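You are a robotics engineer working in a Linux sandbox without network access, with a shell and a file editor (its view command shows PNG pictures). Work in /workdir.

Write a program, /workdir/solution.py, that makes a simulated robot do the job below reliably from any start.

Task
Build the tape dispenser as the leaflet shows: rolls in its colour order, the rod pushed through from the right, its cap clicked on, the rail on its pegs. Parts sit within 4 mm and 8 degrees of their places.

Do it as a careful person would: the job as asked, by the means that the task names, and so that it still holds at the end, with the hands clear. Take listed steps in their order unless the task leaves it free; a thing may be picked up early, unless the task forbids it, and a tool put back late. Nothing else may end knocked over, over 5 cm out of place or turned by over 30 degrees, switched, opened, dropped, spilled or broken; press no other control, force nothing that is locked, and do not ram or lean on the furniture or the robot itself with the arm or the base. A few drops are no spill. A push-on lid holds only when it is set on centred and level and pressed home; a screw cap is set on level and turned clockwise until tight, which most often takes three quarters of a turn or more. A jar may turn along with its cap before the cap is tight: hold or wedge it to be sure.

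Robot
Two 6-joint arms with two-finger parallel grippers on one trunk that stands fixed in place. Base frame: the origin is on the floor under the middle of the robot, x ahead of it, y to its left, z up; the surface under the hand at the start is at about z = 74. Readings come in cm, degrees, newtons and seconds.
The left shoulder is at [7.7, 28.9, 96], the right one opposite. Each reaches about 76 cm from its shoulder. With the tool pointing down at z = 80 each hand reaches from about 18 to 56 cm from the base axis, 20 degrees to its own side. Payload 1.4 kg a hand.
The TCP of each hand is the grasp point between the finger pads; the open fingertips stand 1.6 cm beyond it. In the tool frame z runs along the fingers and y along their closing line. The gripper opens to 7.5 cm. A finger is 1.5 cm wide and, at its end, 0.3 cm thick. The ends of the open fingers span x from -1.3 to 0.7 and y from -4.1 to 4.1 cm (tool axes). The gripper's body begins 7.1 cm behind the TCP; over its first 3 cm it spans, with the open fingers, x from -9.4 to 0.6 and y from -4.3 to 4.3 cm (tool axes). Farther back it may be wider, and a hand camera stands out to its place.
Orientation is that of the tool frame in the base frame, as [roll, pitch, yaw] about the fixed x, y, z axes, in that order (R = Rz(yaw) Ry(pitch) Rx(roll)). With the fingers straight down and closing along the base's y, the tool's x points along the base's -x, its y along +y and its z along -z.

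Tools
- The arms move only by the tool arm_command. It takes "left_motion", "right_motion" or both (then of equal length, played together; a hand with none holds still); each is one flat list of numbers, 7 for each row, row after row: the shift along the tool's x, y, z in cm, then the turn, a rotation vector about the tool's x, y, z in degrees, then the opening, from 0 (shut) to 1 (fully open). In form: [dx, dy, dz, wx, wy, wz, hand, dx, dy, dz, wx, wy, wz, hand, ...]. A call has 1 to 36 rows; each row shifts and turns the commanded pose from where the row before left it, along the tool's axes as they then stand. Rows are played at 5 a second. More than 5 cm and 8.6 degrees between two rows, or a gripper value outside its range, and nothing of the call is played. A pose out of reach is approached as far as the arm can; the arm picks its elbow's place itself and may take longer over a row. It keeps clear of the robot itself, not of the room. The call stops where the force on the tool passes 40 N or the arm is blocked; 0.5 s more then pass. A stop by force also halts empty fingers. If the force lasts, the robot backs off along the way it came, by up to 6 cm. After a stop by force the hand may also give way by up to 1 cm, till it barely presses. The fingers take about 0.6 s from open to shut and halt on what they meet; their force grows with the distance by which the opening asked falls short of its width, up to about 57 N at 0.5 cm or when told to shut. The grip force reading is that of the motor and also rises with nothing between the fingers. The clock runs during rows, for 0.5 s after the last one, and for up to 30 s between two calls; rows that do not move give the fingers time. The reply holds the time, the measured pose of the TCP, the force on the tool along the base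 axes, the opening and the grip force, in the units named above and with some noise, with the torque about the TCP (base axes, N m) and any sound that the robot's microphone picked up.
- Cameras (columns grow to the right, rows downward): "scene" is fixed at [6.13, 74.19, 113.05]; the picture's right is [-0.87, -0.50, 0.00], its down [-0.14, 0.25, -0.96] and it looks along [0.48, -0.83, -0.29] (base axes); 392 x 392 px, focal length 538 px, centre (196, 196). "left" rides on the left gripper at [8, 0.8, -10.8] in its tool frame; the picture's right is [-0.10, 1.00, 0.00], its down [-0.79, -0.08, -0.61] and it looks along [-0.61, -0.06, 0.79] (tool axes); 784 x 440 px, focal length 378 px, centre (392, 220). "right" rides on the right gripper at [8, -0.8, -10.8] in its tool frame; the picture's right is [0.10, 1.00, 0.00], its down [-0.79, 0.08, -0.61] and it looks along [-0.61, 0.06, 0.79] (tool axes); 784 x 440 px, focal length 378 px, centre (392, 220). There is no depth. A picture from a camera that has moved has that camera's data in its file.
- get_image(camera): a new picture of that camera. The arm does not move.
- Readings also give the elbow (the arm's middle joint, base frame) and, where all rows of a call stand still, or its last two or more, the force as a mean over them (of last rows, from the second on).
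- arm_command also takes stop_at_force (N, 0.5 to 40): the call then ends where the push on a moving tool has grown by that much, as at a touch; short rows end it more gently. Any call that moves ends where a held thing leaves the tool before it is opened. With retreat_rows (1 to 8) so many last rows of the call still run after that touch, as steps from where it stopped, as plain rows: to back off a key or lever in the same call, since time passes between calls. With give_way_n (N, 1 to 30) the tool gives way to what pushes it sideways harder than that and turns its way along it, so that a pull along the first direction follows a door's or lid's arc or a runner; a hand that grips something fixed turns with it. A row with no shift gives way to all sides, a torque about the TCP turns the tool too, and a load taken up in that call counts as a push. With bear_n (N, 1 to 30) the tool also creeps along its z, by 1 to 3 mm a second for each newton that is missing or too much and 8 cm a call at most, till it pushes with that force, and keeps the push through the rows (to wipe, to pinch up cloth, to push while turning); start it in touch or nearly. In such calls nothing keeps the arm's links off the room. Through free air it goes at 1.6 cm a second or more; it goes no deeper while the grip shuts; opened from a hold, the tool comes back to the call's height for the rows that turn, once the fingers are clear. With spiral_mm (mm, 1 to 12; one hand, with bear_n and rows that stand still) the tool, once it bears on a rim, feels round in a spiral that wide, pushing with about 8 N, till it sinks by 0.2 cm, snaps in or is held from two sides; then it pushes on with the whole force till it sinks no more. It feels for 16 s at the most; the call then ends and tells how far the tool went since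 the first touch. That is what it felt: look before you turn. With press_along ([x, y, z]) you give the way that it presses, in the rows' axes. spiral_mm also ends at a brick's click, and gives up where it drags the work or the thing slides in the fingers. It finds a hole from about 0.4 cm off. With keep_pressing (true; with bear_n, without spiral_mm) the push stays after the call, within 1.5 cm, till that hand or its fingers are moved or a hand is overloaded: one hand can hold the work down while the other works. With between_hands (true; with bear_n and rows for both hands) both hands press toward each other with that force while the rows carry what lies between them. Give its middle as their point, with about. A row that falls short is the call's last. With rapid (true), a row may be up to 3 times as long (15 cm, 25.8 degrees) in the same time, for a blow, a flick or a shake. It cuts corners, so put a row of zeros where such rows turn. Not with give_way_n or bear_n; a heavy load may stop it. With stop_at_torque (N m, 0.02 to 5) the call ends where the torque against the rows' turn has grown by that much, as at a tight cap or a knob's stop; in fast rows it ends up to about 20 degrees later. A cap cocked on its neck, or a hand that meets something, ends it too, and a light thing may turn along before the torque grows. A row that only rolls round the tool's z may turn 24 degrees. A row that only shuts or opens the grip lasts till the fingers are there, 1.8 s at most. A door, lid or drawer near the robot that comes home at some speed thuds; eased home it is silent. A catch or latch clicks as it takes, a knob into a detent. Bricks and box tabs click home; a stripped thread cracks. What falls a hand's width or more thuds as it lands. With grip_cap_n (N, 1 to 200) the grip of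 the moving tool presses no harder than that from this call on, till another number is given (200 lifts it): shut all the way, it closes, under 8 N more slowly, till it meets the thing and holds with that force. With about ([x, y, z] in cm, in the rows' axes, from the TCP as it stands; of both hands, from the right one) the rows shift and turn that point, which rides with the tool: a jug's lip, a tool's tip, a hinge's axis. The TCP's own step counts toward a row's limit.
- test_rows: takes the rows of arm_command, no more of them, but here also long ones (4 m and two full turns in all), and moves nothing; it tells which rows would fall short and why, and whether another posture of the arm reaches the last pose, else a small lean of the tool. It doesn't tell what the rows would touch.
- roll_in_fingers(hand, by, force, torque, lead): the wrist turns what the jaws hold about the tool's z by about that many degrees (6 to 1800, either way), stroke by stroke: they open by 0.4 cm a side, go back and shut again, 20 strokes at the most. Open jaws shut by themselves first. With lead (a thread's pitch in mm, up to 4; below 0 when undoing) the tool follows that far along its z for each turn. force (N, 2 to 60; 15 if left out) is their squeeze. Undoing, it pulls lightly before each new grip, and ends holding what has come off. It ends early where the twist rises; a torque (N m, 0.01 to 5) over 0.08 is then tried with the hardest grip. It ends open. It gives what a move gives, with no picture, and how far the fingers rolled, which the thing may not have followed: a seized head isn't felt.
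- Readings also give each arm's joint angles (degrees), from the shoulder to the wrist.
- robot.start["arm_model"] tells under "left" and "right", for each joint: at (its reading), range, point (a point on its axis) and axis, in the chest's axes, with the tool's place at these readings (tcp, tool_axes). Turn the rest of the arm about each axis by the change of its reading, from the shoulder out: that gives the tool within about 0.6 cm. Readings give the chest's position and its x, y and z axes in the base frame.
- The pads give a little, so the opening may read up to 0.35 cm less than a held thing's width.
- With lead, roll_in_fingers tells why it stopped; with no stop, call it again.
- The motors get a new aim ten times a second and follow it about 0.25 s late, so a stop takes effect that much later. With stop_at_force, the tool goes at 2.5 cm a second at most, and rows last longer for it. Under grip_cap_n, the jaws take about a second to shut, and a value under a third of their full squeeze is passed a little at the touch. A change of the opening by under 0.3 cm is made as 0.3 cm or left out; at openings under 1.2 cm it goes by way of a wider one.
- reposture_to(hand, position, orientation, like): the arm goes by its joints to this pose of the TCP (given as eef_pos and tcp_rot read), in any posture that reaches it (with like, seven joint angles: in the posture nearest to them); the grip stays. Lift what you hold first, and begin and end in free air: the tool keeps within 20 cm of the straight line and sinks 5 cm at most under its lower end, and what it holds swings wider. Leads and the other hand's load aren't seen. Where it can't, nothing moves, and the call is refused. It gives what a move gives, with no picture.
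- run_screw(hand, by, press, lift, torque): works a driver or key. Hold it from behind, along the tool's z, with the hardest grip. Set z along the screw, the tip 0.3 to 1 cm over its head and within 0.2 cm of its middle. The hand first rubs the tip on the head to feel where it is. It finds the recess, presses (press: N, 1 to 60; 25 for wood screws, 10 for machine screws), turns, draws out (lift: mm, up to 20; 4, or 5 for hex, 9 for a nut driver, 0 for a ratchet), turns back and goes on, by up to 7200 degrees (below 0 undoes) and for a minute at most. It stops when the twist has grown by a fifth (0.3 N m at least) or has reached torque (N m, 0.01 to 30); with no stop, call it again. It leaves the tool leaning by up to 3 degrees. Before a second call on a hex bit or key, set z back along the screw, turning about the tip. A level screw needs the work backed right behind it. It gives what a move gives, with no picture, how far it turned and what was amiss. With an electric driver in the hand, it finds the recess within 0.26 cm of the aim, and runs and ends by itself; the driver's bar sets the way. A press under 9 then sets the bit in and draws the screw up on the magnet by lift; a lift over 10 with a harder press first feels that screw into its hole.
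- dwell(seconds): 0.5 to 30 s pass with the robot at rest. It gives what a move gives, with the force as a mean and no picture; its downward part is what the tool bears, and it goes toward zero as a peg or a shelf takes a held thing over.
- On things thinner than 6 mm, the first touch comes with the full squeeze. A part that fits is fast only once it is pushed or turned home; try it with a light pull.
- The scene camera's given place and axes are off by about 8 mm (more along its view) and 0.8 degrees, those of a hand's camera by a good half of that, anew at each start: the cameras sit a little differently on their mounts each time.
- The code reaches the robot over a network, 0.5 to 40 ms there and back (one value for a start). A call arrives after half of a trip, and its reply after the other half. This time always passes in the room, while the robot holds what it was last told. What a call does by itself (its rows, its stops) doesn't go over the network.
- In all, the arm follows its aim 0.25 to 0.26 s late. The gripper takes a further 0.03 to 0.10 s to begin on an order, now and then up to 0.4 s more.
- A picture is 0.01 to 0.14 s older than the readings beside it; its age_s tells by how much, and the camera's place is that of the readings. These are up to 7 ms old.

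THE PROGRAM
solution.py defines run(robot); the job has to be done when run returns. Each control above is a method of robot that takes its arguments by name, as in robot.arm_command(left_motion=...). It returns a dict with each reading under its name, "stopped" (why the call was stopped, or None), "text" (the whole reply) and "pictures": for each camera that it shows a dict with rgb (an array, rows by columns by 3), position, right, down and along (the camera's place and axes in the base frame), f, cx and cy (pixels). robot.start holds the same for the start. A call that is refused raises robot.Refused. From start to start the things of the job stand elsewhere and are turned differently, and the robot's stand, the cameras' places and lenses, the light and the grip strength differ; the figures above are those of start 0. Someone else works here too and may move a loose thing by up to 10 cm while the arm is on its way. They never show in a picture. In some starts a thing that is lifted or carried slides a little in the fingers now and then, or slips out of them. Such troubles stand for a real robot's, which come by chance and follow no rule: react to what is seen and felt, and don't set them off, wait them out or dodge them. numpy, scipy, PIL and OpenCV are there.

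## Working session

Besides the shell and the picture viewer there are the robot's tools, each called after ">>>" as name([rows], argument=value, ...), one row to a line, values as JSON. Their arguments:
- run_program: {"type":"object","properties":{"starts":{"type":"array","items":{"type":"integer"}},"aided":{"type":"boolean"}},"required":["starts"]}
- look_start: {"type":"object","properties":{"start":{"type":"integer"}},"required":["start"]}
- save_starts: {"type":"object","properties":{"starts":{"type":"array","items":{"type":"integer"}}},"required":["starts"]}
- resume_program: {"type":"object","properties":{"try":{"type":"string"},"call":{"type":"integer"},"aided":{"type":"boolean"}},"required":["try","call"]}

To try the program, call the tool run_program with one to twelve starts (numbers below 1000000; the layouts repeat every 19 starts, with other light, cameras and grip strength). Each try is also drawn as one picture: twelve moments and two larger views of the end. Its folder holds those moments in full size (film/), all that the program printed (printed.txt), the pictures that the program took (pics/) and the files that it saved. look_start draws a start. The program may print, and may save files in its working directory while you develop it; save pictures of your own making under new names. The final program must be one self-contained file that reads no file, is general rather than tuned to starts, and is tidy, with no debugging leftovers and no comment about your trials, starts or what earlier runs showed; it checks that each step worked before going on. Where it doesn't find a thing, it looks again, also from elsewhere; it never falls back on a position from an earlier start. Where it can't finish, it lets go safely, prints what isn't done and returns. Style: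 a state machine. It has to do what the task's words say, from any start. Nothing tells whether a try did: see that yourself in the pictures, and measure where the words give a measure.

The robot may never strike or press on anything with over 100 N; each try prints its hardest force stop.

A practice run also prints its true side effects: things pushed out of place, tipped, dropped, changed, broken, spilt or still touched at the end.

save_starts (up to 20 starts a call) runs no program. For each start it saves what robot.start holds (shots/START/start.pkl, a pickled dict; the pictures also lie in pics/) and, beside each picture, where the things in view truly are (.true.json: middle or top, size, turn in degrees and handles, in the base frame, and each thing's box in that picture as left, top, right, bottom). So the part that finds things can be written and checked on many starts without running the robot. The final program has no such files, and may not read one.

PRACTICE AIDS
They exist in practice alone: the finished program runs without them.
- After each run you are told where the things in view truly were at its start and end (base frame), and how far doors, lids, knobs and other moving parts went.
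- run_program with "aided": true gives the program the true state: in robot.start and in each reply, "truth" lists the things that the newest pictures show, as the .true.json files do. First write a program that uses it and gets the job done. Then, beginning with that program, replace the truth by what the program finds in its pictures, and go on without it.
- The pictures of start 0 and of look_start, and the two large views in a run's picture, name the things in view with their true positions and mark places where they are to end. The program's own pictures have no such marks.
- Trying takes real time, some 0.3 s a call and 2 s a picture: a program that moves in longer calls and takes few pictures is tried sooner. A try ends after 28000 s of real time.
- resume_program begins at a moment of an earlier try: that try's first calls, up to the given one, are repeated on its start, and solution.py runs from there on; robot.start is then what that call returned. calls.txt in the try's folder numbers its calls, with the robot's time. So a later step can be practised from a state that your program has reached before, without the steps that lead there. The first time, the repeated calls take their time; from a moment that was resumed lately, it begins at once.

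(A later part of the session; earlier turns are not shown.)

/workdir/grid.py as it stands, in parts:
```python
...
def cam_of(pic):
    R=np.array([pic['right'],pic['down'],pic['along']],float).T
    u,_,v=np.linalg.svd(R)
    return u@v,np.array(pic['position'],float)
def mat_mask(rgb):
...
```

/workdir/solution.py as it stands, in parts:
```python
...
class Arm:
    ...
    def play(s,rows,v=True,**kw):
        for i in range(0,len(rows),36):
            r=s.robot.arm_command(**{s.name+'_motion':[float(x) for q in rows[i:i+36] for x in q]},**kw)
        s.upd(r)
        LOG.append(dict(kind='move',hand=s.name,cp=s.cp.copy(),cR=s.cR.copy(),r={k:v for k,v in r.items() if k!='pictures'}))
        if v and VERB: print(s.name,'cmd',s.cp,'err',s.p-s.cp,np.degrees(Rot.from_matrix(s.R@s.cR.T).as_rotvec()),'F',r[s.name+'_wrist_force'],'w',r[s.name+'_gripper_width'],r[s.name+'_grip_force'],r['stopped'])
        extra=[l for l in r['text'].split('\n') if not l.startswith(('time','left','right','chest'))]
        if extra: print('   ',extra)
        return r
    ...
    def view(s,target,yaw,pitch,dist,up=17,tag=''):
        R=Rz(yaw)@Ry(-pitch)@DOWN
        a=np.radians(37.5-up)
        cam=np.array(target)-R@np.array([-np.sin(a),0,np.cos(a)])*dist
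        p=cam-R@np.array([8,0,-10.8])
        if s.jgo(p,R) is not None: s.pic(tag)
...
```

View /workdir/v/a.png

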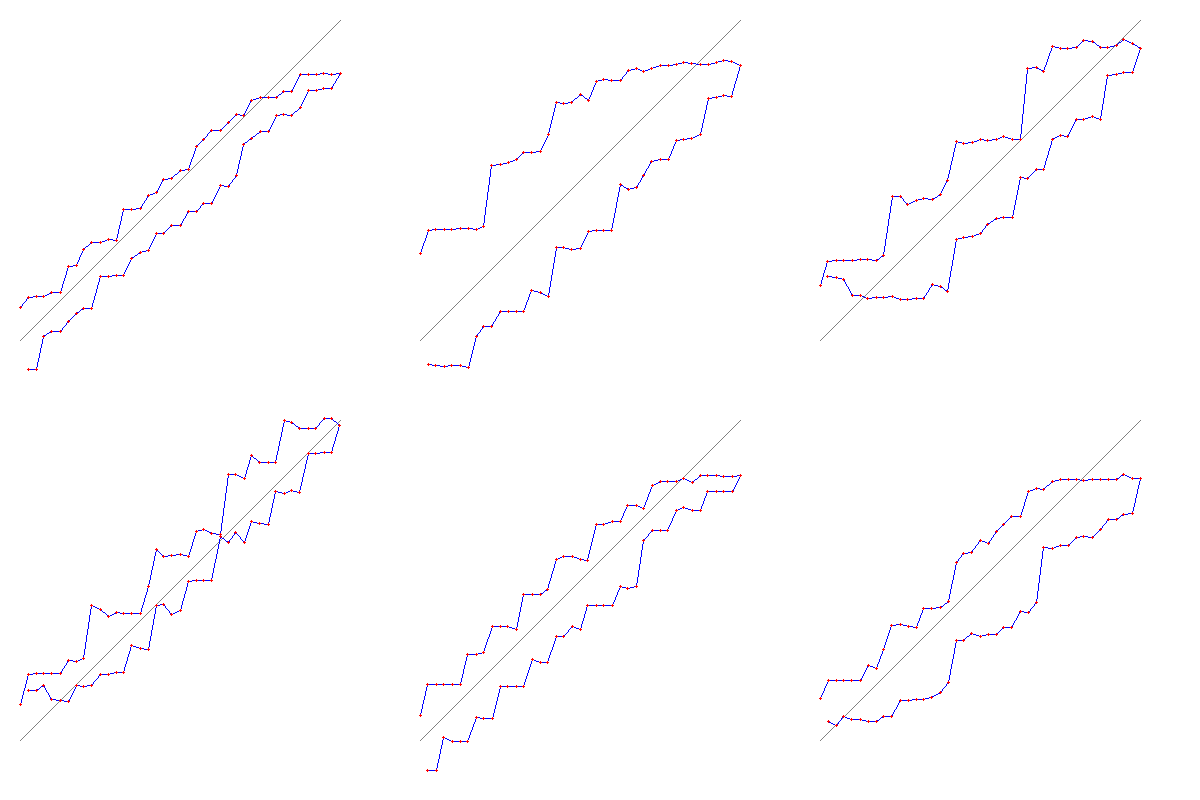

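```bash
mkdir -p /workdir/src; cd /workdir/src; cat > a_head.py <<'E'
"""Builds the washi tape dispenser from its leaflet with two soft arms.

All lengths are in cm. Work is done in the frame of the blue board: origin in the middle of
its top, x away from the robot, y to the left. The board's printed grid gives the true pose
of a hand camera in every picture, and the parts are located by fitting their outlines.
"""
import itertools

import cv2
import numpy as np
from scipy.spatial import ConvexHull

EYE = np.eye(3)
X, Y, Z = EYE


class Trouble(Exception):
    """A step did not work; the state machine looks again and decides what to do."""


# ---------------------------------------------------------------- geometry

def cross(a, b):
    return np.array([a[1] * b[2] - a[2] * b[1], a[2] * b[0] - a[0] * b[2], a[0] * b[1] - a[1] * b[0]])


def unit(v):
    return v / max(np.linalg.norm(v), 1e-12)


def turn(w):
    """Rotation matrix of a rotation vector in radians."""
    return cv2.Rodrigues(np.asarray(w, float))[0]


def rotvec(R):
    w = np.array([R[2, 1] - R[1, 2], R[0, 2] - R[2, 0], R[1, 0] - R[0, 1]]) / 2
    s, c = np.linalg.norm(w), (np.trace(R) - 1) / 2
    if s < 1e-3 and c < 0:
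        return cv2.Rodrigues(np.ascontiguousarray(R))[0].ravel()
    return w * (np.arctan2(s, c) / s if s > 1e-9 else 1.0)


def frame(R=EYE, p=(0, 0, 0)):
    T = np.eye(4)
    T[:3, :3], T[:3, 3] = R, p
    return T


def shift(x=0.0, y=0.0, z=0.0):
    return frame(p=(x, y, z))


def spin(axis, degrees):
    return frame(turn(np.asarray(axis) * np.radians(degrees)))


def flat(x, y, yaw, z=0.0):
    return shift(x, y, z) @ spin(Z, yaw)


def inverse(T):
    return frame(T[:3, :3].T, -T[:3, :3].T @ T[:3, 3])


def apply(T, points):
    return np.asarray(points, float) @ T[:3, :3].T + T[:3, 3]


def difference(A, B):
    """Shift and rotation vector, in the outer axes, that take pose A to pose B."""
    return np.concatenate([B[:3, 3] - A[:3, 3], rotvec(B[:3, :3] @ A[:3, :3].T)])


def nudge(T, d):
    return frame(turn(d[3:]) @ T[:3, :3], T[:3, 3] + d[:3])


def apart(A, B):
    """Distance in cm and angle in degrees between two poses."""
    d = difference(A, B)
    return np.linalg.norm(d[:3]), np.degrees(np.linalg.norm(d[3:]))


def yaw_of(T):
    return np.degrees(np.arctan2(-T[0, 1], T[1, 1]))


def wrap(degrees, period=360.0):
    return (degrees + period / 2) % period - period / 2


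def angle_about(axis, a, b):
    return np.arctan2(axis @ cross(a, b), a @ b - (a @ axis) * (b @ axis))


def square_up(M):
    u, _, v = np.linalg.svd(np.asarray(M, float))
    return u @ v


def box(x, y, z):
    return np.array(list(itertools.product(x, y, z)), float)


def ring(radius, y, count=24, centre=(0.0, 0.0)):
    """Points of a circle about an axis along y."""
    a = np.arange(count) * 2 * np.pi / count
    return np.c_[centre[0] + radius * np.cos(a), np.full(count, y), centre[1] + radius * np.sin(a)]


def drum(radius, y0, y1, count=24):
    return np.vstack([ring(radius, y0, count), ring(radius, y1, count)])


class Solid:
    """A convex body."""

    def __init__(self, points):
        hull = ConvexHull(points)
        self.points = np.asarray(points, float)[hull.vertices]
        self.planes = np.unique(hull.equations.round(5), axis=0)
        self.centre = self.points.mean(0)
        self.radius = np.linalg.norm(self.points - self.centre, axis=1).max()

    def distance(self, points):
        """Lower bound of the distance from each point; negative inside."""
        return (points @ self.planes[:, :3].T + self.planes[:, 3]).max(1)

    def blocks(self, eye, points, margin):
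        """Which of the sight lines from the eye to the points pass through the body."""
        height = self.planes[:, :3] @ eye + self.planes[:, 3] - margin
        rate = (points - eye) @ self.planes[:, :3].T
        t = -height / np.where(np.abs(rate) < 1e-9, 1e-9, rate)
        enter = np.where(rate < 0, t, 0).max(1)
        leave = np.where(rate >= 0, t, 1).min(1)
        return enter < leave


E
cat > b_kin.py <<'E'
# ---------------------------------------------------------------- arm model

JOINTS = [0, 1, 3, 4, 5, 6]


class Kinematics:
    """The arm as its motors know it, in the robot's base frame; angles in degrees."""

    def __init__(self, start, hand):
        model = start["arm_model"][hand]
        chest = frame(square_up(np.array(start["chest axes"]).T), start["chest position"])
        self.at = np.array(model["at"], float)[JOINTS]
        self.limits = np.array(model["range"], float)[JOINTS]
        self.points = apply(chest, model["point"])[JOINTS]
        self.axes = np.array([unit(chest[:3, :3] @ model["axis"][j]) for j in JOINTS])
        self.tool = chest @ frame(square_up(np.array(model["tool_axes"]).T), model["tcp"])
        point, axis = self.points[5], self.axes[5]
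        self.wrist = point + axis * ((self.points[4] - point) @ axis)
        self.wrist_in_tool = apply(inverse(self.tool), self.wrist)

    def chain(self, q):
        """The tool's pose and a point and the axis of every joint."""
        R, t, points, axes = EYE, np.zeros(3), [], []
        for point, axis, angle in zip(self.points, self.axes, np.radians(q - self.at)):
            points.append(R @ point + t)
            axes.append(R @ axis)
            R = R @ turn(axis * angle)
            t = points[-1] - R @ point
        return frame(R, t) @ self.tool, np.array(points), np.array(axes)

    def forward(self, q):
        return self.chain(q)[0]

    def jacobian(self, q):
        """Tool shift (cm) and turn (radians) for each degree of each joint."""
        T, points, axes = self.chain(q)
        return np.radians(np.vstack([np.cross(axes, T[:3, 3] - points).T, axes.T]))

    def inverse(self, T):
        """Joint angles with the elbow up, or None if the pose is too far."""
        p, (up, pitch, _, _, sway, roll) = self.points, self.axes
        wrist = apply(T, self.wrist_in_tool)
        swing = angle_about(up, self.wrist - p[0], wrist - p[0])
        back = turn(-up * swing)
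        wrist = p[0] + back @ (wrist - p[0])
        D = back @ T[:3, :3] @ self.tool[:3, :3].T
        side = pitch @ cross(sway, roll)
        lean = (np.arcsin(np.clip(pitch @ D @ roll, -1, 1)) - np.arcsin(pitch @ roll)) * np.sign(side)
        leaned = turn(sway * lean)
        total = angle_about(pitch, leaned @ roll, D @ roll)
        pitched = turn(pitch * total)
        twist = angle_about(roll, sway, (pitched @ leaned).T @ D @ sway)
        reach = wrist - pitched @ (self.wrist - p[3]) - p[1]
        upper, fore = p[2] - p[1], p[3] - p[2]
        bend = (reach @ reach - upper @ upper - fore @ fore) / (2 * np.linalg.norm(upper) * np.linalg.norm(fore))
        if abs(bend) > 1:
            return None
        rest = angle_about(pitch, upper, fore)
        elbow = np.sign(rest) * np.arccos(bend) - rest
        shoulder = angle_about(pitch, upper + turn(pitch * elbow) @ fore, reach)
        q = self.at + np.degrees([swing, shoulder, elbow, total - shoulder - elbow, lean, twist])
        middle = self.limits.mean(1)
        return middle + wrap(q - middle)


CAMERA_PLACE = {"left": (8.0, 0.8, -10.8), "right": (8.0, -0.8, -10.8)}


class Calibration:
    """Where the hand truly is for given motor angles, learnt from the camera's fixes on the board.

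    Its unknowns are the joints' zero errors, their sag under gravity, their play and the
    board's place. What they leave unexplained at the newest fix is applied near that fix.
    """

    MEAN = np.array([0] * 6 + [0.0, 0.3, 0.4, 0.3, 0.3, 0.0] + [0.15] * 6 + [0] * 4, float)
    SPREAD = np.array([0.7, 1, 2, 2.5, 2.5, 4] + [0.01, 0.3, 0.4, 0.4, 0.4, 0.01] + [0.08] * 6 + [1.5, 1.5, 0.3, 2])
    NOISE = np.array([0.12, 0.12, 0.1, 0.005, 0.005, 0.004])

    def __init__(self, kinematics, board):
        self.kin = kinematics
        self.value = self.MEAN.copy()
        self.value[18:21] = board
        self.cov = np.diag(self.SPREAD ** 2)
        self.anchor, self.rest = None, np.zeros(6)

    def gravity(self, q):
        T, points, axes = self.kin.chain(q)
        centres = [points[1:3].mean(0), points[2:4].mean(0), points[4], points[5] + 5 * T[:3, 2]]
        torque = np.zeros(6)
        for centre, mass, last in zip(centres, (1.0, 0.8, 0.5, 0.9), (1, 2, 3, 5)):
            arm = centre - points[:last + 1]
            torque[:last + 1] += 0.0981 * mass * (arm[:, 0] * axes[:last + 1, 1] - arm[:, 1] * axes[:last + 1, 0])
        return (torque - [0, 6, 4.7, 0.4, 0, 0]) * [1, 0.2, 1, 1, 1, 1]

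    @staticmethod
    def board(value):
        return flat(value[18], value[19], value[21], value[20])

    @staticmethod
    def offsets(value, gravity, side):
        return value[:6] + value[6:12] * gravity - value[12:18] * side

    def modelled(self, q, side, value=None, gravity=None):
        value = self.value if value is None else value
        gravity = self.gravity(q) if gravity is None else gravity
        return inverse(self.board(value)) @ self.kin.forward(q + self.offsets(value, gravity, side))

    def local(self, T):
        if self.anchor is None:
            return np.zeros(6)
        far, angle = apart(self.anchor, T)
        return self.rest * np.exp(-(far / 20) ** 2 - (angle / 60) ** 2)

    def pose(self, q, side):
        T = self.modelled(q, side)
        return nudge(T, self.local(T))

    def joints(self, T, side=0.0):
        q = self.kin.inverse(self.board(self.value) @ nudge(T, -self.local(T)))
        return None if q is None else q - self.offsets(self.value, self.gravity(q), side)

    def linear(self, q, side):
        gravity = self.gravity(q)
        T = self.modelled(q, side, self.value, gravity)
        steps = np.eye(len(self.value)) * 0.01
        return T, np.array([difference(T, self.modelled(q, side, self.value + s, gravity)) for s in steps]).T / 0.01

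    def misfit(self, q, side, poses):
        """Squared Mahalanobis distance of each of these true poses from the expected one."""
        T, H = self.linear(q, side)
        weight = np.linalg.inv(H @ self.cov @ H.T + np.diag((1.5 * self.NOISE) ** 2))
        errors = np.array([difference(T, P) for P in poses])
        return np.einsum("ni,ij,nj->n", errors, weight, errors)

    def learn(self, q, side, true):
        before = self.value.copy()
        for _ in range(2):
            T, H = self.linear(q, side)
            gain = self.cov @ H.T @ np.linalg.inv(H @ self.cov @ H.T + np.diag(self.NOISE ** 2))
            self.value = before + gain @ (difference(T, true) + H @ (self.value - before))
        self.cov = self.cov - gain @ H @ self.cov
        self.cov = (self.cov + self.cov.T) / 2
        self.anchor, self.rest = true, difference(self.modelled(q, side), true)


E
cat > c_view.py <<'E'
# ---------------------------------------------------------------- pictures

GRID = 2.0
BOARD = np.array([17.0, 43.0])
MAT_COLOUR = np.array([86.0, 108.0, 160.0])


def sample(image, uv):
    """Bilinear samples at pixel coordinates; zero outside the picture."""
    points = (uv.reshape(-1, 2) - 0.5).clip(-9999, 9999).astype(np.float32)
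    padded = np.zeros((-(-max(len(points), 1) // 1000) * 1000, 2), np.float32)
    padded[:len(points)] = points
    out = cv2.remap(image, padded.reshape(-1, 1000, 2), None, cv2.INTER_LINEAR, borderValue=0)
    return out.reshape((-1,) + image.shape[2:])[:len(points)].reshape(uv.shape[:-1] + image.shape[2:])


def ramp(value, low, high):
    return np.clip((value - low) / (high - low), 0, 1)


def square(size):
    return np.ones((size, size), np.uint8)


class View:
    """One picture of a hand camera, with the camera's pose and the fingers in front of it."""

    def __init__(self, picture):
        self.raw = np.asarray(picture["rgb"])[..., :3].astype(np.float32)
        self.f, self.centre = picture["f"], np.array([picture["cx"], picture["cy"]])
        self.size = np.array(self.raw.shape[1::-1])
        self.given = frame(square_up(np.array([picture[k] for k in ("right", "down", "along")]).T), picture["position"])
        self.pose, self.fixed, self.fingers, self.tool = None, False, [], None
        self.rgb = self.balanced()
        smooth = np.log(cv2.GaussianBlur(self.rgb, (0, 0), 1.0) + 8)
        self.red, self.blue = smooth[..., 0] - smooth[..., 1], smooth[..., 2] - smooth[..., 1]
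        self.light = smooth[..., 1] - np.log(MAT_COLOUR[1] + 8)
        self.maps = {}

    def balanced(self):
        """The picture scaled so that the mat has its standard colour."""
        r, g, b = cv2.split(cv2.GaussianBlur(self.raw, (0, 0), 2)[::4, ::4] + 4)
        mat = (b > 1.3 * r) & (b > 1.15 * g) & (g > r) & (g < 1.5 * r) & (b > 70)
        if mat.sum() < 300:
            return self.raw
        return self.raw * (MAT_COLOUR / np.median(self.raw[::4, ::4][mat], axis=0)).astype(np.float32)

    def map(self, colour):
        """How much each pixel looks like that material, from 0 to 1."""
        if colour not in self.maps:
            self.maps[colour] = COLOURS[colour](self).astype(np.float32)
        return self.maps[colour]

    def near(self, red, blue, radius):
        return 1 - ramp(np.hypot(self.red - red, self.blue - blue), 0.7 * radius, 1.3 * radius)

    def rays(self, uv):
        return np.c_[(uv - self.centre) / self.f, np.ones(len(uv))]

    def project(self, points, pose=None):
        local = apply(inverse(self.pose if pose is None else pose), points)
        return self.centre + self.f * local[..., :2] / np.maximum(local[..., 2:], 0.5)

    def inside(self, uv, border=2):
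        return ((uv > border) & (uv < self.size - border)).all(-1)

    def onto(self, uv, z, pose=None):
        """Where the sight lines of these pixels meet the level z."""
        pose = self.pose if pose is None else pose
        rays = self.rays(uv) @ pose[:3, :3].T
        return pose[:3, 3] + rays * ((z - pose[2, 3]) / np.minimum(rays[:, 2], -1e-3))[:, None]

    def hidden(self, points, others=(), margin=0.12):
        """Which points lie behind the fingers or behind one of the (solid, pose) pairs."""
        eye, out = self.pose[:3, 3], np.zeros(len(points), bool)
        rays = points - eye
        rays = rays / np.linalg.norm(rays, axis=1, keepdims=True)
        for solid, T in itertools.chain(self.fingers, others):
            middle = apply(T, solid.centre) - eye
            close = middle @ middle - np.maximum(rays @ middle, 0) ** 2 < (solid.radius + 3 * abs(margin)) ** 2
            if close.any():
                back = inverse(T)
                out[close] |= solid.blocks(apply(back, eye), apply(back, points[close]), margin)
        return out


COLOURS = {
    "mat": lambda v: v.near(-0.21, 0.38, 0.17) * ramp(v.light, -1.7, -1.3),
    "thing": lambda v: 1 - v.near(-0.21, 0.38, 0.17),
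    "white": lambda v: v.near(0.03, -0.03, 0.2) * ramp(v.light, -0.9, -0.5),
    "wood": lambda v: ramp(v.red - v.blue, 0.3, 0.45) * (1 - ramp(v.red, 0.55, 0.7)) * ramp(-v.blue, 0.12, 0.22),
    "red": lambda v: ramp(v.red, 0.5, 0.7) * (1 - ramp(v.blue, 0.08, 0.2)) * ramp(v.blue, -0.45, -0.3),
    "dark": lambda v: v.near(0.0, 0.05, 0.22) * (1 - ramp(v.light, -0.1, 0.3)),
}


def grid_points(view):
    """Sub-pixel points on the mat's thin bright lines, with the lines' normals."""
    mat = cv2.morphologyEx((view.map("mat") > 0.5).astype(np.uint8), cv2.MORPH_CLOSE, square(3))
    mat = cv2.erode(mat, square(7), borderValue=0) > 0
    if mat.sum() < 2000:
        return np.zeros((0, 2)), np.zeros((0, 2))
    grey = cv2.GaussianBlur(np.log(view.raw[..., :2].sum(2) + 30), (0, 0), 1.1)
    gx, gy = (cv2.Sobel(grey, cv2.CV_32F, i, 1 - i) / 8 for i in (1, 0))
    xx, xy, yy = (cv2.Sobel(grey, cv2.CV_32F, i, 2 - i) / 4 for i in (2, 1, 0))
    angle = np.arctan2(cv2.GaussianBlur(2 * gx * gy, (0, 0), 3), cv2.GaussianBlur(gx * gx - gy * gy, (0, 0), 3)) / 2
    nx, ny = np.cos(angle), np.sin(angle)
    crest = -(xx * nx * nx + 2 * xy * nx * ny + yy * ny * ny)
    offset = (gx * nx + gy * ny) / np.maximum(crest, 1e-6)
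    on = mat & (crest > max(2.6 * np.median(np.abs((xx - yy)[mat])), 0.002)) & (np.abs(offset) < 0.6)
    rows, columns = np.nonzero(on)
    normals = np.c_[nx[on], ny[on]]
    return np.c_[columns, rows] + 0.5 + normals * offset[on][:, None], normals


def grid_fix(view, guess):
    """The camera's pose from the grid, true up to whole cells; None if the grid is not clear."""
    uv, normals = grid_points(view)
    if len(uv) < 200:
        return None
    R, t, rays = guess[:3, :3], guess[:3, 3], view.rays(uv)
    planes = np.cross(rays, np.c_[-normals[:, 1], normals[:, 0], np.zeros(len(uv))])
    planes /= np.linalg.norm(planes, axis=1, keepdims=True)
    for scale in (0.2, 0.15, 0.1, 0.07, 0.05, 0.04, 0.03, 0.03):
        turned = planes @ R.T
        along = np.abs(turned[:, :2]).argmin(1)
        error, J = turned[np.arange(len(uv)), along], np.cross(turned, EYE[along])
        weighted = J.T / (1 + (error / scale) ** 2) ** 2
        R = turn(-np.linalg.solve(weighted @ J + 0.3 * EYE, weighted @ error)) @ R
    keep = (np.abs(error) < 0.12) & (rays @ R[2] < -0.3 * np.linalg.norm(rays, axis=1))
    rays, across = rays[keep], 1 - along[keep]
    if min((across == 0).sum(), (across == 1).sum()) < 50:
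        return None
    index = np.arange(len(rays))
    few = np.concatenate([index[across == k][::max(1, (across == k).sum() // 350)] for k in (0, 1)])
    heights = t[2] + np.arange(-2.5, 2.51, 0.1)

    def regularity(rotation):
        d = rays[few] @ rotation.T
        waves = np.exp(-2j * np.pi / GRID * heights[:, None] * d[np.arange(len(few)), across[few]] / d[:, 2])
        sums = np.array([waves[:, across[few] == k].mean(1) for k in (0, 1)])
        i = np.abs(sums).sum(0).argmax()
        return np.abs(sums[:, i]).sum(), rotation, heights[i], -np.angle(sums[:, i]) * GRID / 2 / np.pi

    best = max(regularity(R), regularity(guess[:3, :3]), key=lambda b: b[0])
    for step in (0.02, 0.01, 0.005):
        for _ in range(4):
            tried = max((regularity(turn(s * step * a) @ best[1]) for a in EYE for s in (1, -1)), key=lambda b: b[0])
            if tried[0] <= best[0]:
                break
            best = tried
    _, R, height, phase = best
    t = np.r_[phase + GRID * np.round((t[:2] - phase) / GRID), height]
    for scale in (5, 4, 3, 2, 1.5, 1, 0.7, 0.5, 0.5):
        d = rays @ R.T
        on_line = t - d * (t[2] / d[:, 2])[:, None]
        on_line[index, across] = np.round(on_line[index, across] / GRID) * GRID
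        direction = EYE[1 - across]
        planes = np.cross(on_line - t, direction)
        pixels = view.f / np.linalg.norm((planes @ R)[:, :2], axis=1)
        error = (planes * d).sum(1) * pixels
        J = np.c_[-np.cross(direction, d), np.cross(d, planes)] * pixels[:, None]
        weighted = J.T / (1 + (error / scale) ** 2) ** 2
        information = weighted @ J + np.diag([1, 1, 1, 100, 100, 100])
        step = -np.linalg.solve(information, weighted @ error)
        t, R = t + step[:3], turn(step[3:]) @ R
    good = np.abs(error) < 1
    clear = min(good[across == k].mean() for k in (0, 1)) > 0.6
    if not clear or np.sqrt(np.diag(np.linalg.inv(information))[:3].max()) > 0.1:
        return None
    return frame(R, t)


def edge_cells(view, pose):
    """By how many cells the pose is off along x and along y, where a rim of the board shows it."""
    mat = cv2.morphologyEx(view.map("mat"), cv2.MORPH_CLOSE, square(3))
    table, seen = view.map("wood"), np.ones_like(mat)
    u, v = np.meshgrid(np.arange(4, view.size[0], 8), np.arange(4, view.size[1], 8))
    solid = cv2.erode(mat, square(7))[v, u] > 0.5
    ground = view.onto(np.c_[u[solid], v[solid]], 0, pose)
    ground = ground[np.linalg.norm(ground - pose[:3, 3], axis=1) < 3 * pose[2, 3]]
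    cells = [None, None]
    for k in (0, 1) if len(ground) > 50 else ():
        best = 8.0
        run = np.arange(ground[:, 1 - k].min(), ground[:, 1 - k].max(), 0.5)
        for sign in (1, -1):
            outer = np.sort(sign * ground[:, k])[-4]
            for rim in 1 + GRID * (np.floor((outer - 1) / GRID) + np.arange(3)):
                points = np.zeros((3, len(run), 3))
                points[..., 1 - k], points[..., k] = run, sign * (rim + np.array([[-0.45], [0.45], [1.5]]))
                uv = view.project(points, pose)
                length = 0.5 * (sample(mat, uv[0]) * (1 - sample(mat, uv[1])) * sample(table, uv[2])
                                * sample(seen, uv[1]) > 0.5).sum()
                if length > best:
                    best, cells[k] = length, int(round(sign * (BOARD[k] - rim) / GRID))
    return cells


E
cd ..; cat > build.py <<'E'
import glob,sys
parts=sorted(glob.glob('/workdir/src/[a-y]_*.py'))
def source(): return ''.join(open(p).read() for p in parts)
if __name__=='__main__':
    s=source()
    open('/workdir/core.py','w').write(s)
    extra=''.join('\n\n'+open(f).read() for f in sys.argv[1:])
    open('/workdir/solution.py','w').write(s.rstrip()+'\n'+extra)
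E
python3 build.py; cat > t3.py <<'E'
import pickle,json,time
from core import *
np.set_printoptions(precision=2,suppress=True,linewidth=170)
st=pickle.load(open('shots/0/start.pkl','rb'))
for h in ('left','right'):
    K=Kinematics(st,h);rng=np.random.default_rng(0);w=0;t0=time.time()
    for i in range(300):
        q=rng.uniform([-60,-20,20,-80,30,-115],[70,90,150,85,150,115]);T=K.forward(q)
        if (apply(T,K.wrist_in_tool)-K.points[0])[:2]@(K.chain(q)[1][1]-K.points[0])[:2]<5: continue
        qq=K.inverse(T);w=max(w,abs(qq-q).max())
    print(w,(time.time()-t0)/300)
for s in range(19):
    st=pickle.load(open(f'shots/{s}/start.pkl','rb'))
    b=[t for t in json.load(open(f'shots/{s}/pics/000_scene.true.json'))['things'] if 'board' in t['name']][0]['centre']
    out=[]
    for h in ('left','right'):
        v=View(st['pictures'][h]);g=shift(-b[0],-b[1],-74.8)@v.given
        T=grid_fix(v,g)
        if T is None: out.append('None');continue
        c=edge_cells(v,T);d=difference(g,T)
        out.append('%s %s %s'%(d[:3]+[2*(c[0] or 0),2*(c[1] or 0),0],np.degrees(d[3:]),c))
    print(s,*out)
E
python3 t3.py
```

```text
0.01413442958920541 0.00023064692815144856
0.012794836769582929 0.0002230381965637207
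0 [0.36 0.15 0.09] [ 0.65 -0.18  0.02] [None, None] [0.97 0.51 0.5 ] [ 0.51 -2.23 -1.58] [None, None]
1 [-0.63  0.06  0.6 ] [-1.49  0.73  0.55] [None, None] [ 0.17  0.6  -0.08] [-2.08 -1.04 -1.4 ] [None, None]
2 [ 0.54  0.15 -0.09] [-0.31  3.32  1.92] [None, None] [ 0.64  0.11 -1.  ] [ 0.66 -0.65 -1.47] [None, None]
3 [0.01 0.3  0.77] [0.82 3.67 4.85] [None, None] [ 0.69 -0.92  0.91] [-0.11  2.47  0.38] [None, None]
4 [-1.03  0.2   0.55] [ 1.75 -1.51  0.47] [None, None] [ 1.    0.79 -0.06] [ 0.14 -1.83  0.01] [None, None]
5 [ 0.28  0.87 -0.51] [ 1.68 -3.46 -1.3 ] [None, None] [-0.98  0.99 -0.47] [-1.41 -2.39 -3.2 ] [None, None]
6 [0.25 0.09 0.14] [2.06 1.25 0.01] [None, None] [-0.39 -0.43 -0.61] [ 2.49 -0.47  1.49] [None, None]
7 [ 0.05 -0.7  -0.23] [ 0.97 -2.57  3.04] [None, None] [-0.31 -0.15 -0.17] [ 2.03 -0.92  1.17] [None, None]
8 [-0.91  0.28  0.34] [0.07 2.05 0.96] [None, None] [0.81 0.43 0.31] [ 1.21 -0.26 -1.98] [None, None]
9 [ 0.05 -0.88 -0.31] [ 1.1  -0.4   5.13] [None, None] [ 0.41 -0.33 -0.13] [-3.41  1.66  0.33] [None, None]
10 [-0.32  0.14  0.51] [ 1.8  -0.91  0.94] [None, None] [-0.69 -0.74 -0.91] [-0.23 -1.79 -1.8 ] [None, None]
11 [-0.05  1.11 -0.12] [-1.08  1.26 -1.25] [None, None] [ 0.85 -0.03 -0.58] [ 3.67 -1.96 -4.75] [None, None]
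12 [-0.03 -1.15  0.43] [ 0.59  1.6  -5.23] [None, None] [-0.56  0.53 -0.7 ] [-1.26 -1.38 -3.7 ] [None, None]
13 [-0.72  0.43 -0.22] [-2.05 -2.   -1.39] [None, None] None
14 [ 0.21 -0.74 -0.56] [ 1.77 -1.11  1.45] [None, None] [-0.91 -0.47 -0.54] [-1.38  2.4   1.33] [None, None]
15 [-0.49  0.61  0.15] [ 1.62 -1.89 -0.91] [None, None] [-0.17 -0.19  0.35] [-1.75  0.59  0.66] [0, None]
16 [ 0.74 -0.14  0.44] [ 1.08  1.29 -3.54] [None, None] [-0.72  0.64 -0.56] [ 0.75 -0.4  -3.45] [None, None]
17 [ 0.47 -0.08  0.88] [-0.87  0.58 -0.99] [None, None] [-0.48  0.21 -0.88] [-1.97 -3.35  1.51] [None, None]
18 [0.64 0.37 0.79] [0.8  0.22 0.25] [None, None] [ 0.3  -0.7   0.08] [1.83 1.58 1.67] [None, None]
```

```bash
cd /workdir && ls && cat build.py && wc -l src/* && cat src/a_head.py
```

```text
build.py
core.py
e1.py
fit1.py
grid.py
kin.py
lib0.py
lib1.py
meas.py
mont.py
p11.py
pics
prep.py
runs
shots
solution.py
src
start0
t1.py
t2.py
t3.py
v
import glob,sys
parts=sorted(glob.glob('/workdir/src/[a-y]_*.py'))
def source(): return ''.join(open(p).read() for p in parts)
if __name__=='__main__':
    s=source()
    open('/workdir/core.py','w').write(s)
    extra=''.join('\n\n'+open(f).read() for f in sys.argv[1:])
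    open('/workdir/solution.py','w').write(s.rstrip()+'\n'+extra)
  139 src/a_head.py
  146 src/b_kin.py
  198 src/c_view.py
  483 total
"""Builds the washi tape dispenser from its leaflet with two soft arms.

All lengths are in cm. Work is done in the frame of the blue board: origin in the middle of
its top, x away from the robot, y to the left. The board's printed grid gives the true pose
of a hand camera in every picture, and the parts are located by fitting their outlines.
"""
import itertools

import cv2
import numpy as np
from scipy.spatial import ConvexHull

EYE = np.eye(3)
X, Y, Z = EYE


class Trouble(Exception):
    """A step did not work; the state machine looks again and decides what to do."""


# ---------------------------------------------------------------- geometry

def cross(a, b):
    return np.array([a[1] * b[2] - a[2] * b[1], a[2] * b[0] - a[0] * b[2], a[0] * b[1] - a[1] * b[0]])


def unit(v):
    return v / max(np.linalg.norm(v), 1e-12)


def turn(w):
    """Rotation matrix of a rotation vector in radians."""
    return cv2.Rodrigues(np.asarray(w, float))[0]


def rotvec(R):
    w = np.array([R[2, 1] - R[1, 2], R[0, 2] - R[2, 0], R[1, 0] - R[0, 1]]) / 2
    s, c = np.linalg.norm(w), (np.trace(R) - 1) / 2
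    if s < 1e-3 and c < 0:
        return cv2.Rodrigues(np.ascontiguousarray(R))[0].ravel()
    return w * (np.arctan2(s, c) / s if s > 1e-9 else 1.0)


def frame(R=EYE, p=(0, 0, 0)):
    T = np.eye(4)
    T[:3, :3], T[:3, 3] = R, p
    return T


def shift(x=0.0, y=0.0, z=0.0):
    return frame(p=(x, y, z))


def spin(axis, degrees):
    return frame(turn(np.asarray(axis) * np.radians(degrees)))


def flat(x, y, yaw, z=0.0):
    return shift(x, y, z) @ spin(Z, yaw)


def inverse(T):
    return frame(T[:3, :3].T, -T[:3, :3].T @ T[:3, 3])


def apply(T, points):
    return np.asarray(points, float) @ T[:3, :3].T + T[:3, 3]


def difference(A, B):
    """Shift and rotation vector, in the outer axes, that take pose A to pose B."""
    return np.concatenate([B[:3, 3] - A[:3, 3], rotvec(B[:3, :3] @ A[:3, :3].T)])


def nudge(T, d):
    return frame(turn(d[3:]) @ T[:3, :3], T[:3, 3] + d[:3])


def apart(A, B):
    """Distance in cm and angle in degrees between two poses."""
    d = difference(A, B)
    return np.linalg.norm(d[:3]), np.degrees(np.linalg.norm(d[3:]))


def yaw_of(T):
    return np.degrees(np.arctan2(-T[0, 1], T[1, 1]))


def wrap(degrees, period=360.0):
    return (degrees + period / 2) % period - period / 2


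def angle_about(axis, a, b):
    return np.arctan2(axis @ cross(a, b), a @ b - (a @ axis) * (b @ axis))


def square_up(M):
    u, _, v = np.linalg.svd(np.asarray(M, float))
    return u @ v


def box(x, y, z):
    return np.array(list(itertools.product(x, y, z)), float)


def ring(radius, y, count=24, centre=(0.0, 0.0)):
    """Points of a circle about an axis along y."""
    a = np.arange(count) * 2 * np.pi / count
    return np.c_[centre[0] + radius * np.cos(a), np.full(count, y), centre[1] + radius * np.sin(a)]


def drum(radius, y0, y1, count=24):
    return np.vstack([ring(radius, y0, count), ring(radius, y1, count)])


class Solid:
    """A convex body."""

    def __init__(self, points):
        hull = ConvexHull(points)
        self.points = np.asarray(points, float)[hull.vertices]
        self.planes = np.unique(hull.equations.round(5), axis=0)
        self.centre = self.points.mean(0)
        self.radius = np.linalg.norm(self.points - self.centre, axis=1).max()

    def distance(self, points):
        """Lower bound of the distance from each point; negative inside."""
        return (points @ self.planes[:, :3].T + self.planes[:, 3]).max(1)

    def blocks(self, eye, points, margin):
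        """Which of the sight lines from the eye to the points pass through the body."""
        height = self.planes[:, :3] @ eye + self.planes[:, 3] - margin
        rate = (points - eye) @ self.planes[:, :3].T
        t = -height / np.where(np.abs(rate) < 1e-9, 1e-9, rate)
        enter = np.where(rate < 0, t, 0).max(1)
        leave = np.where(rate >= 0, t, 1).min(1)
        return enter < leave
```

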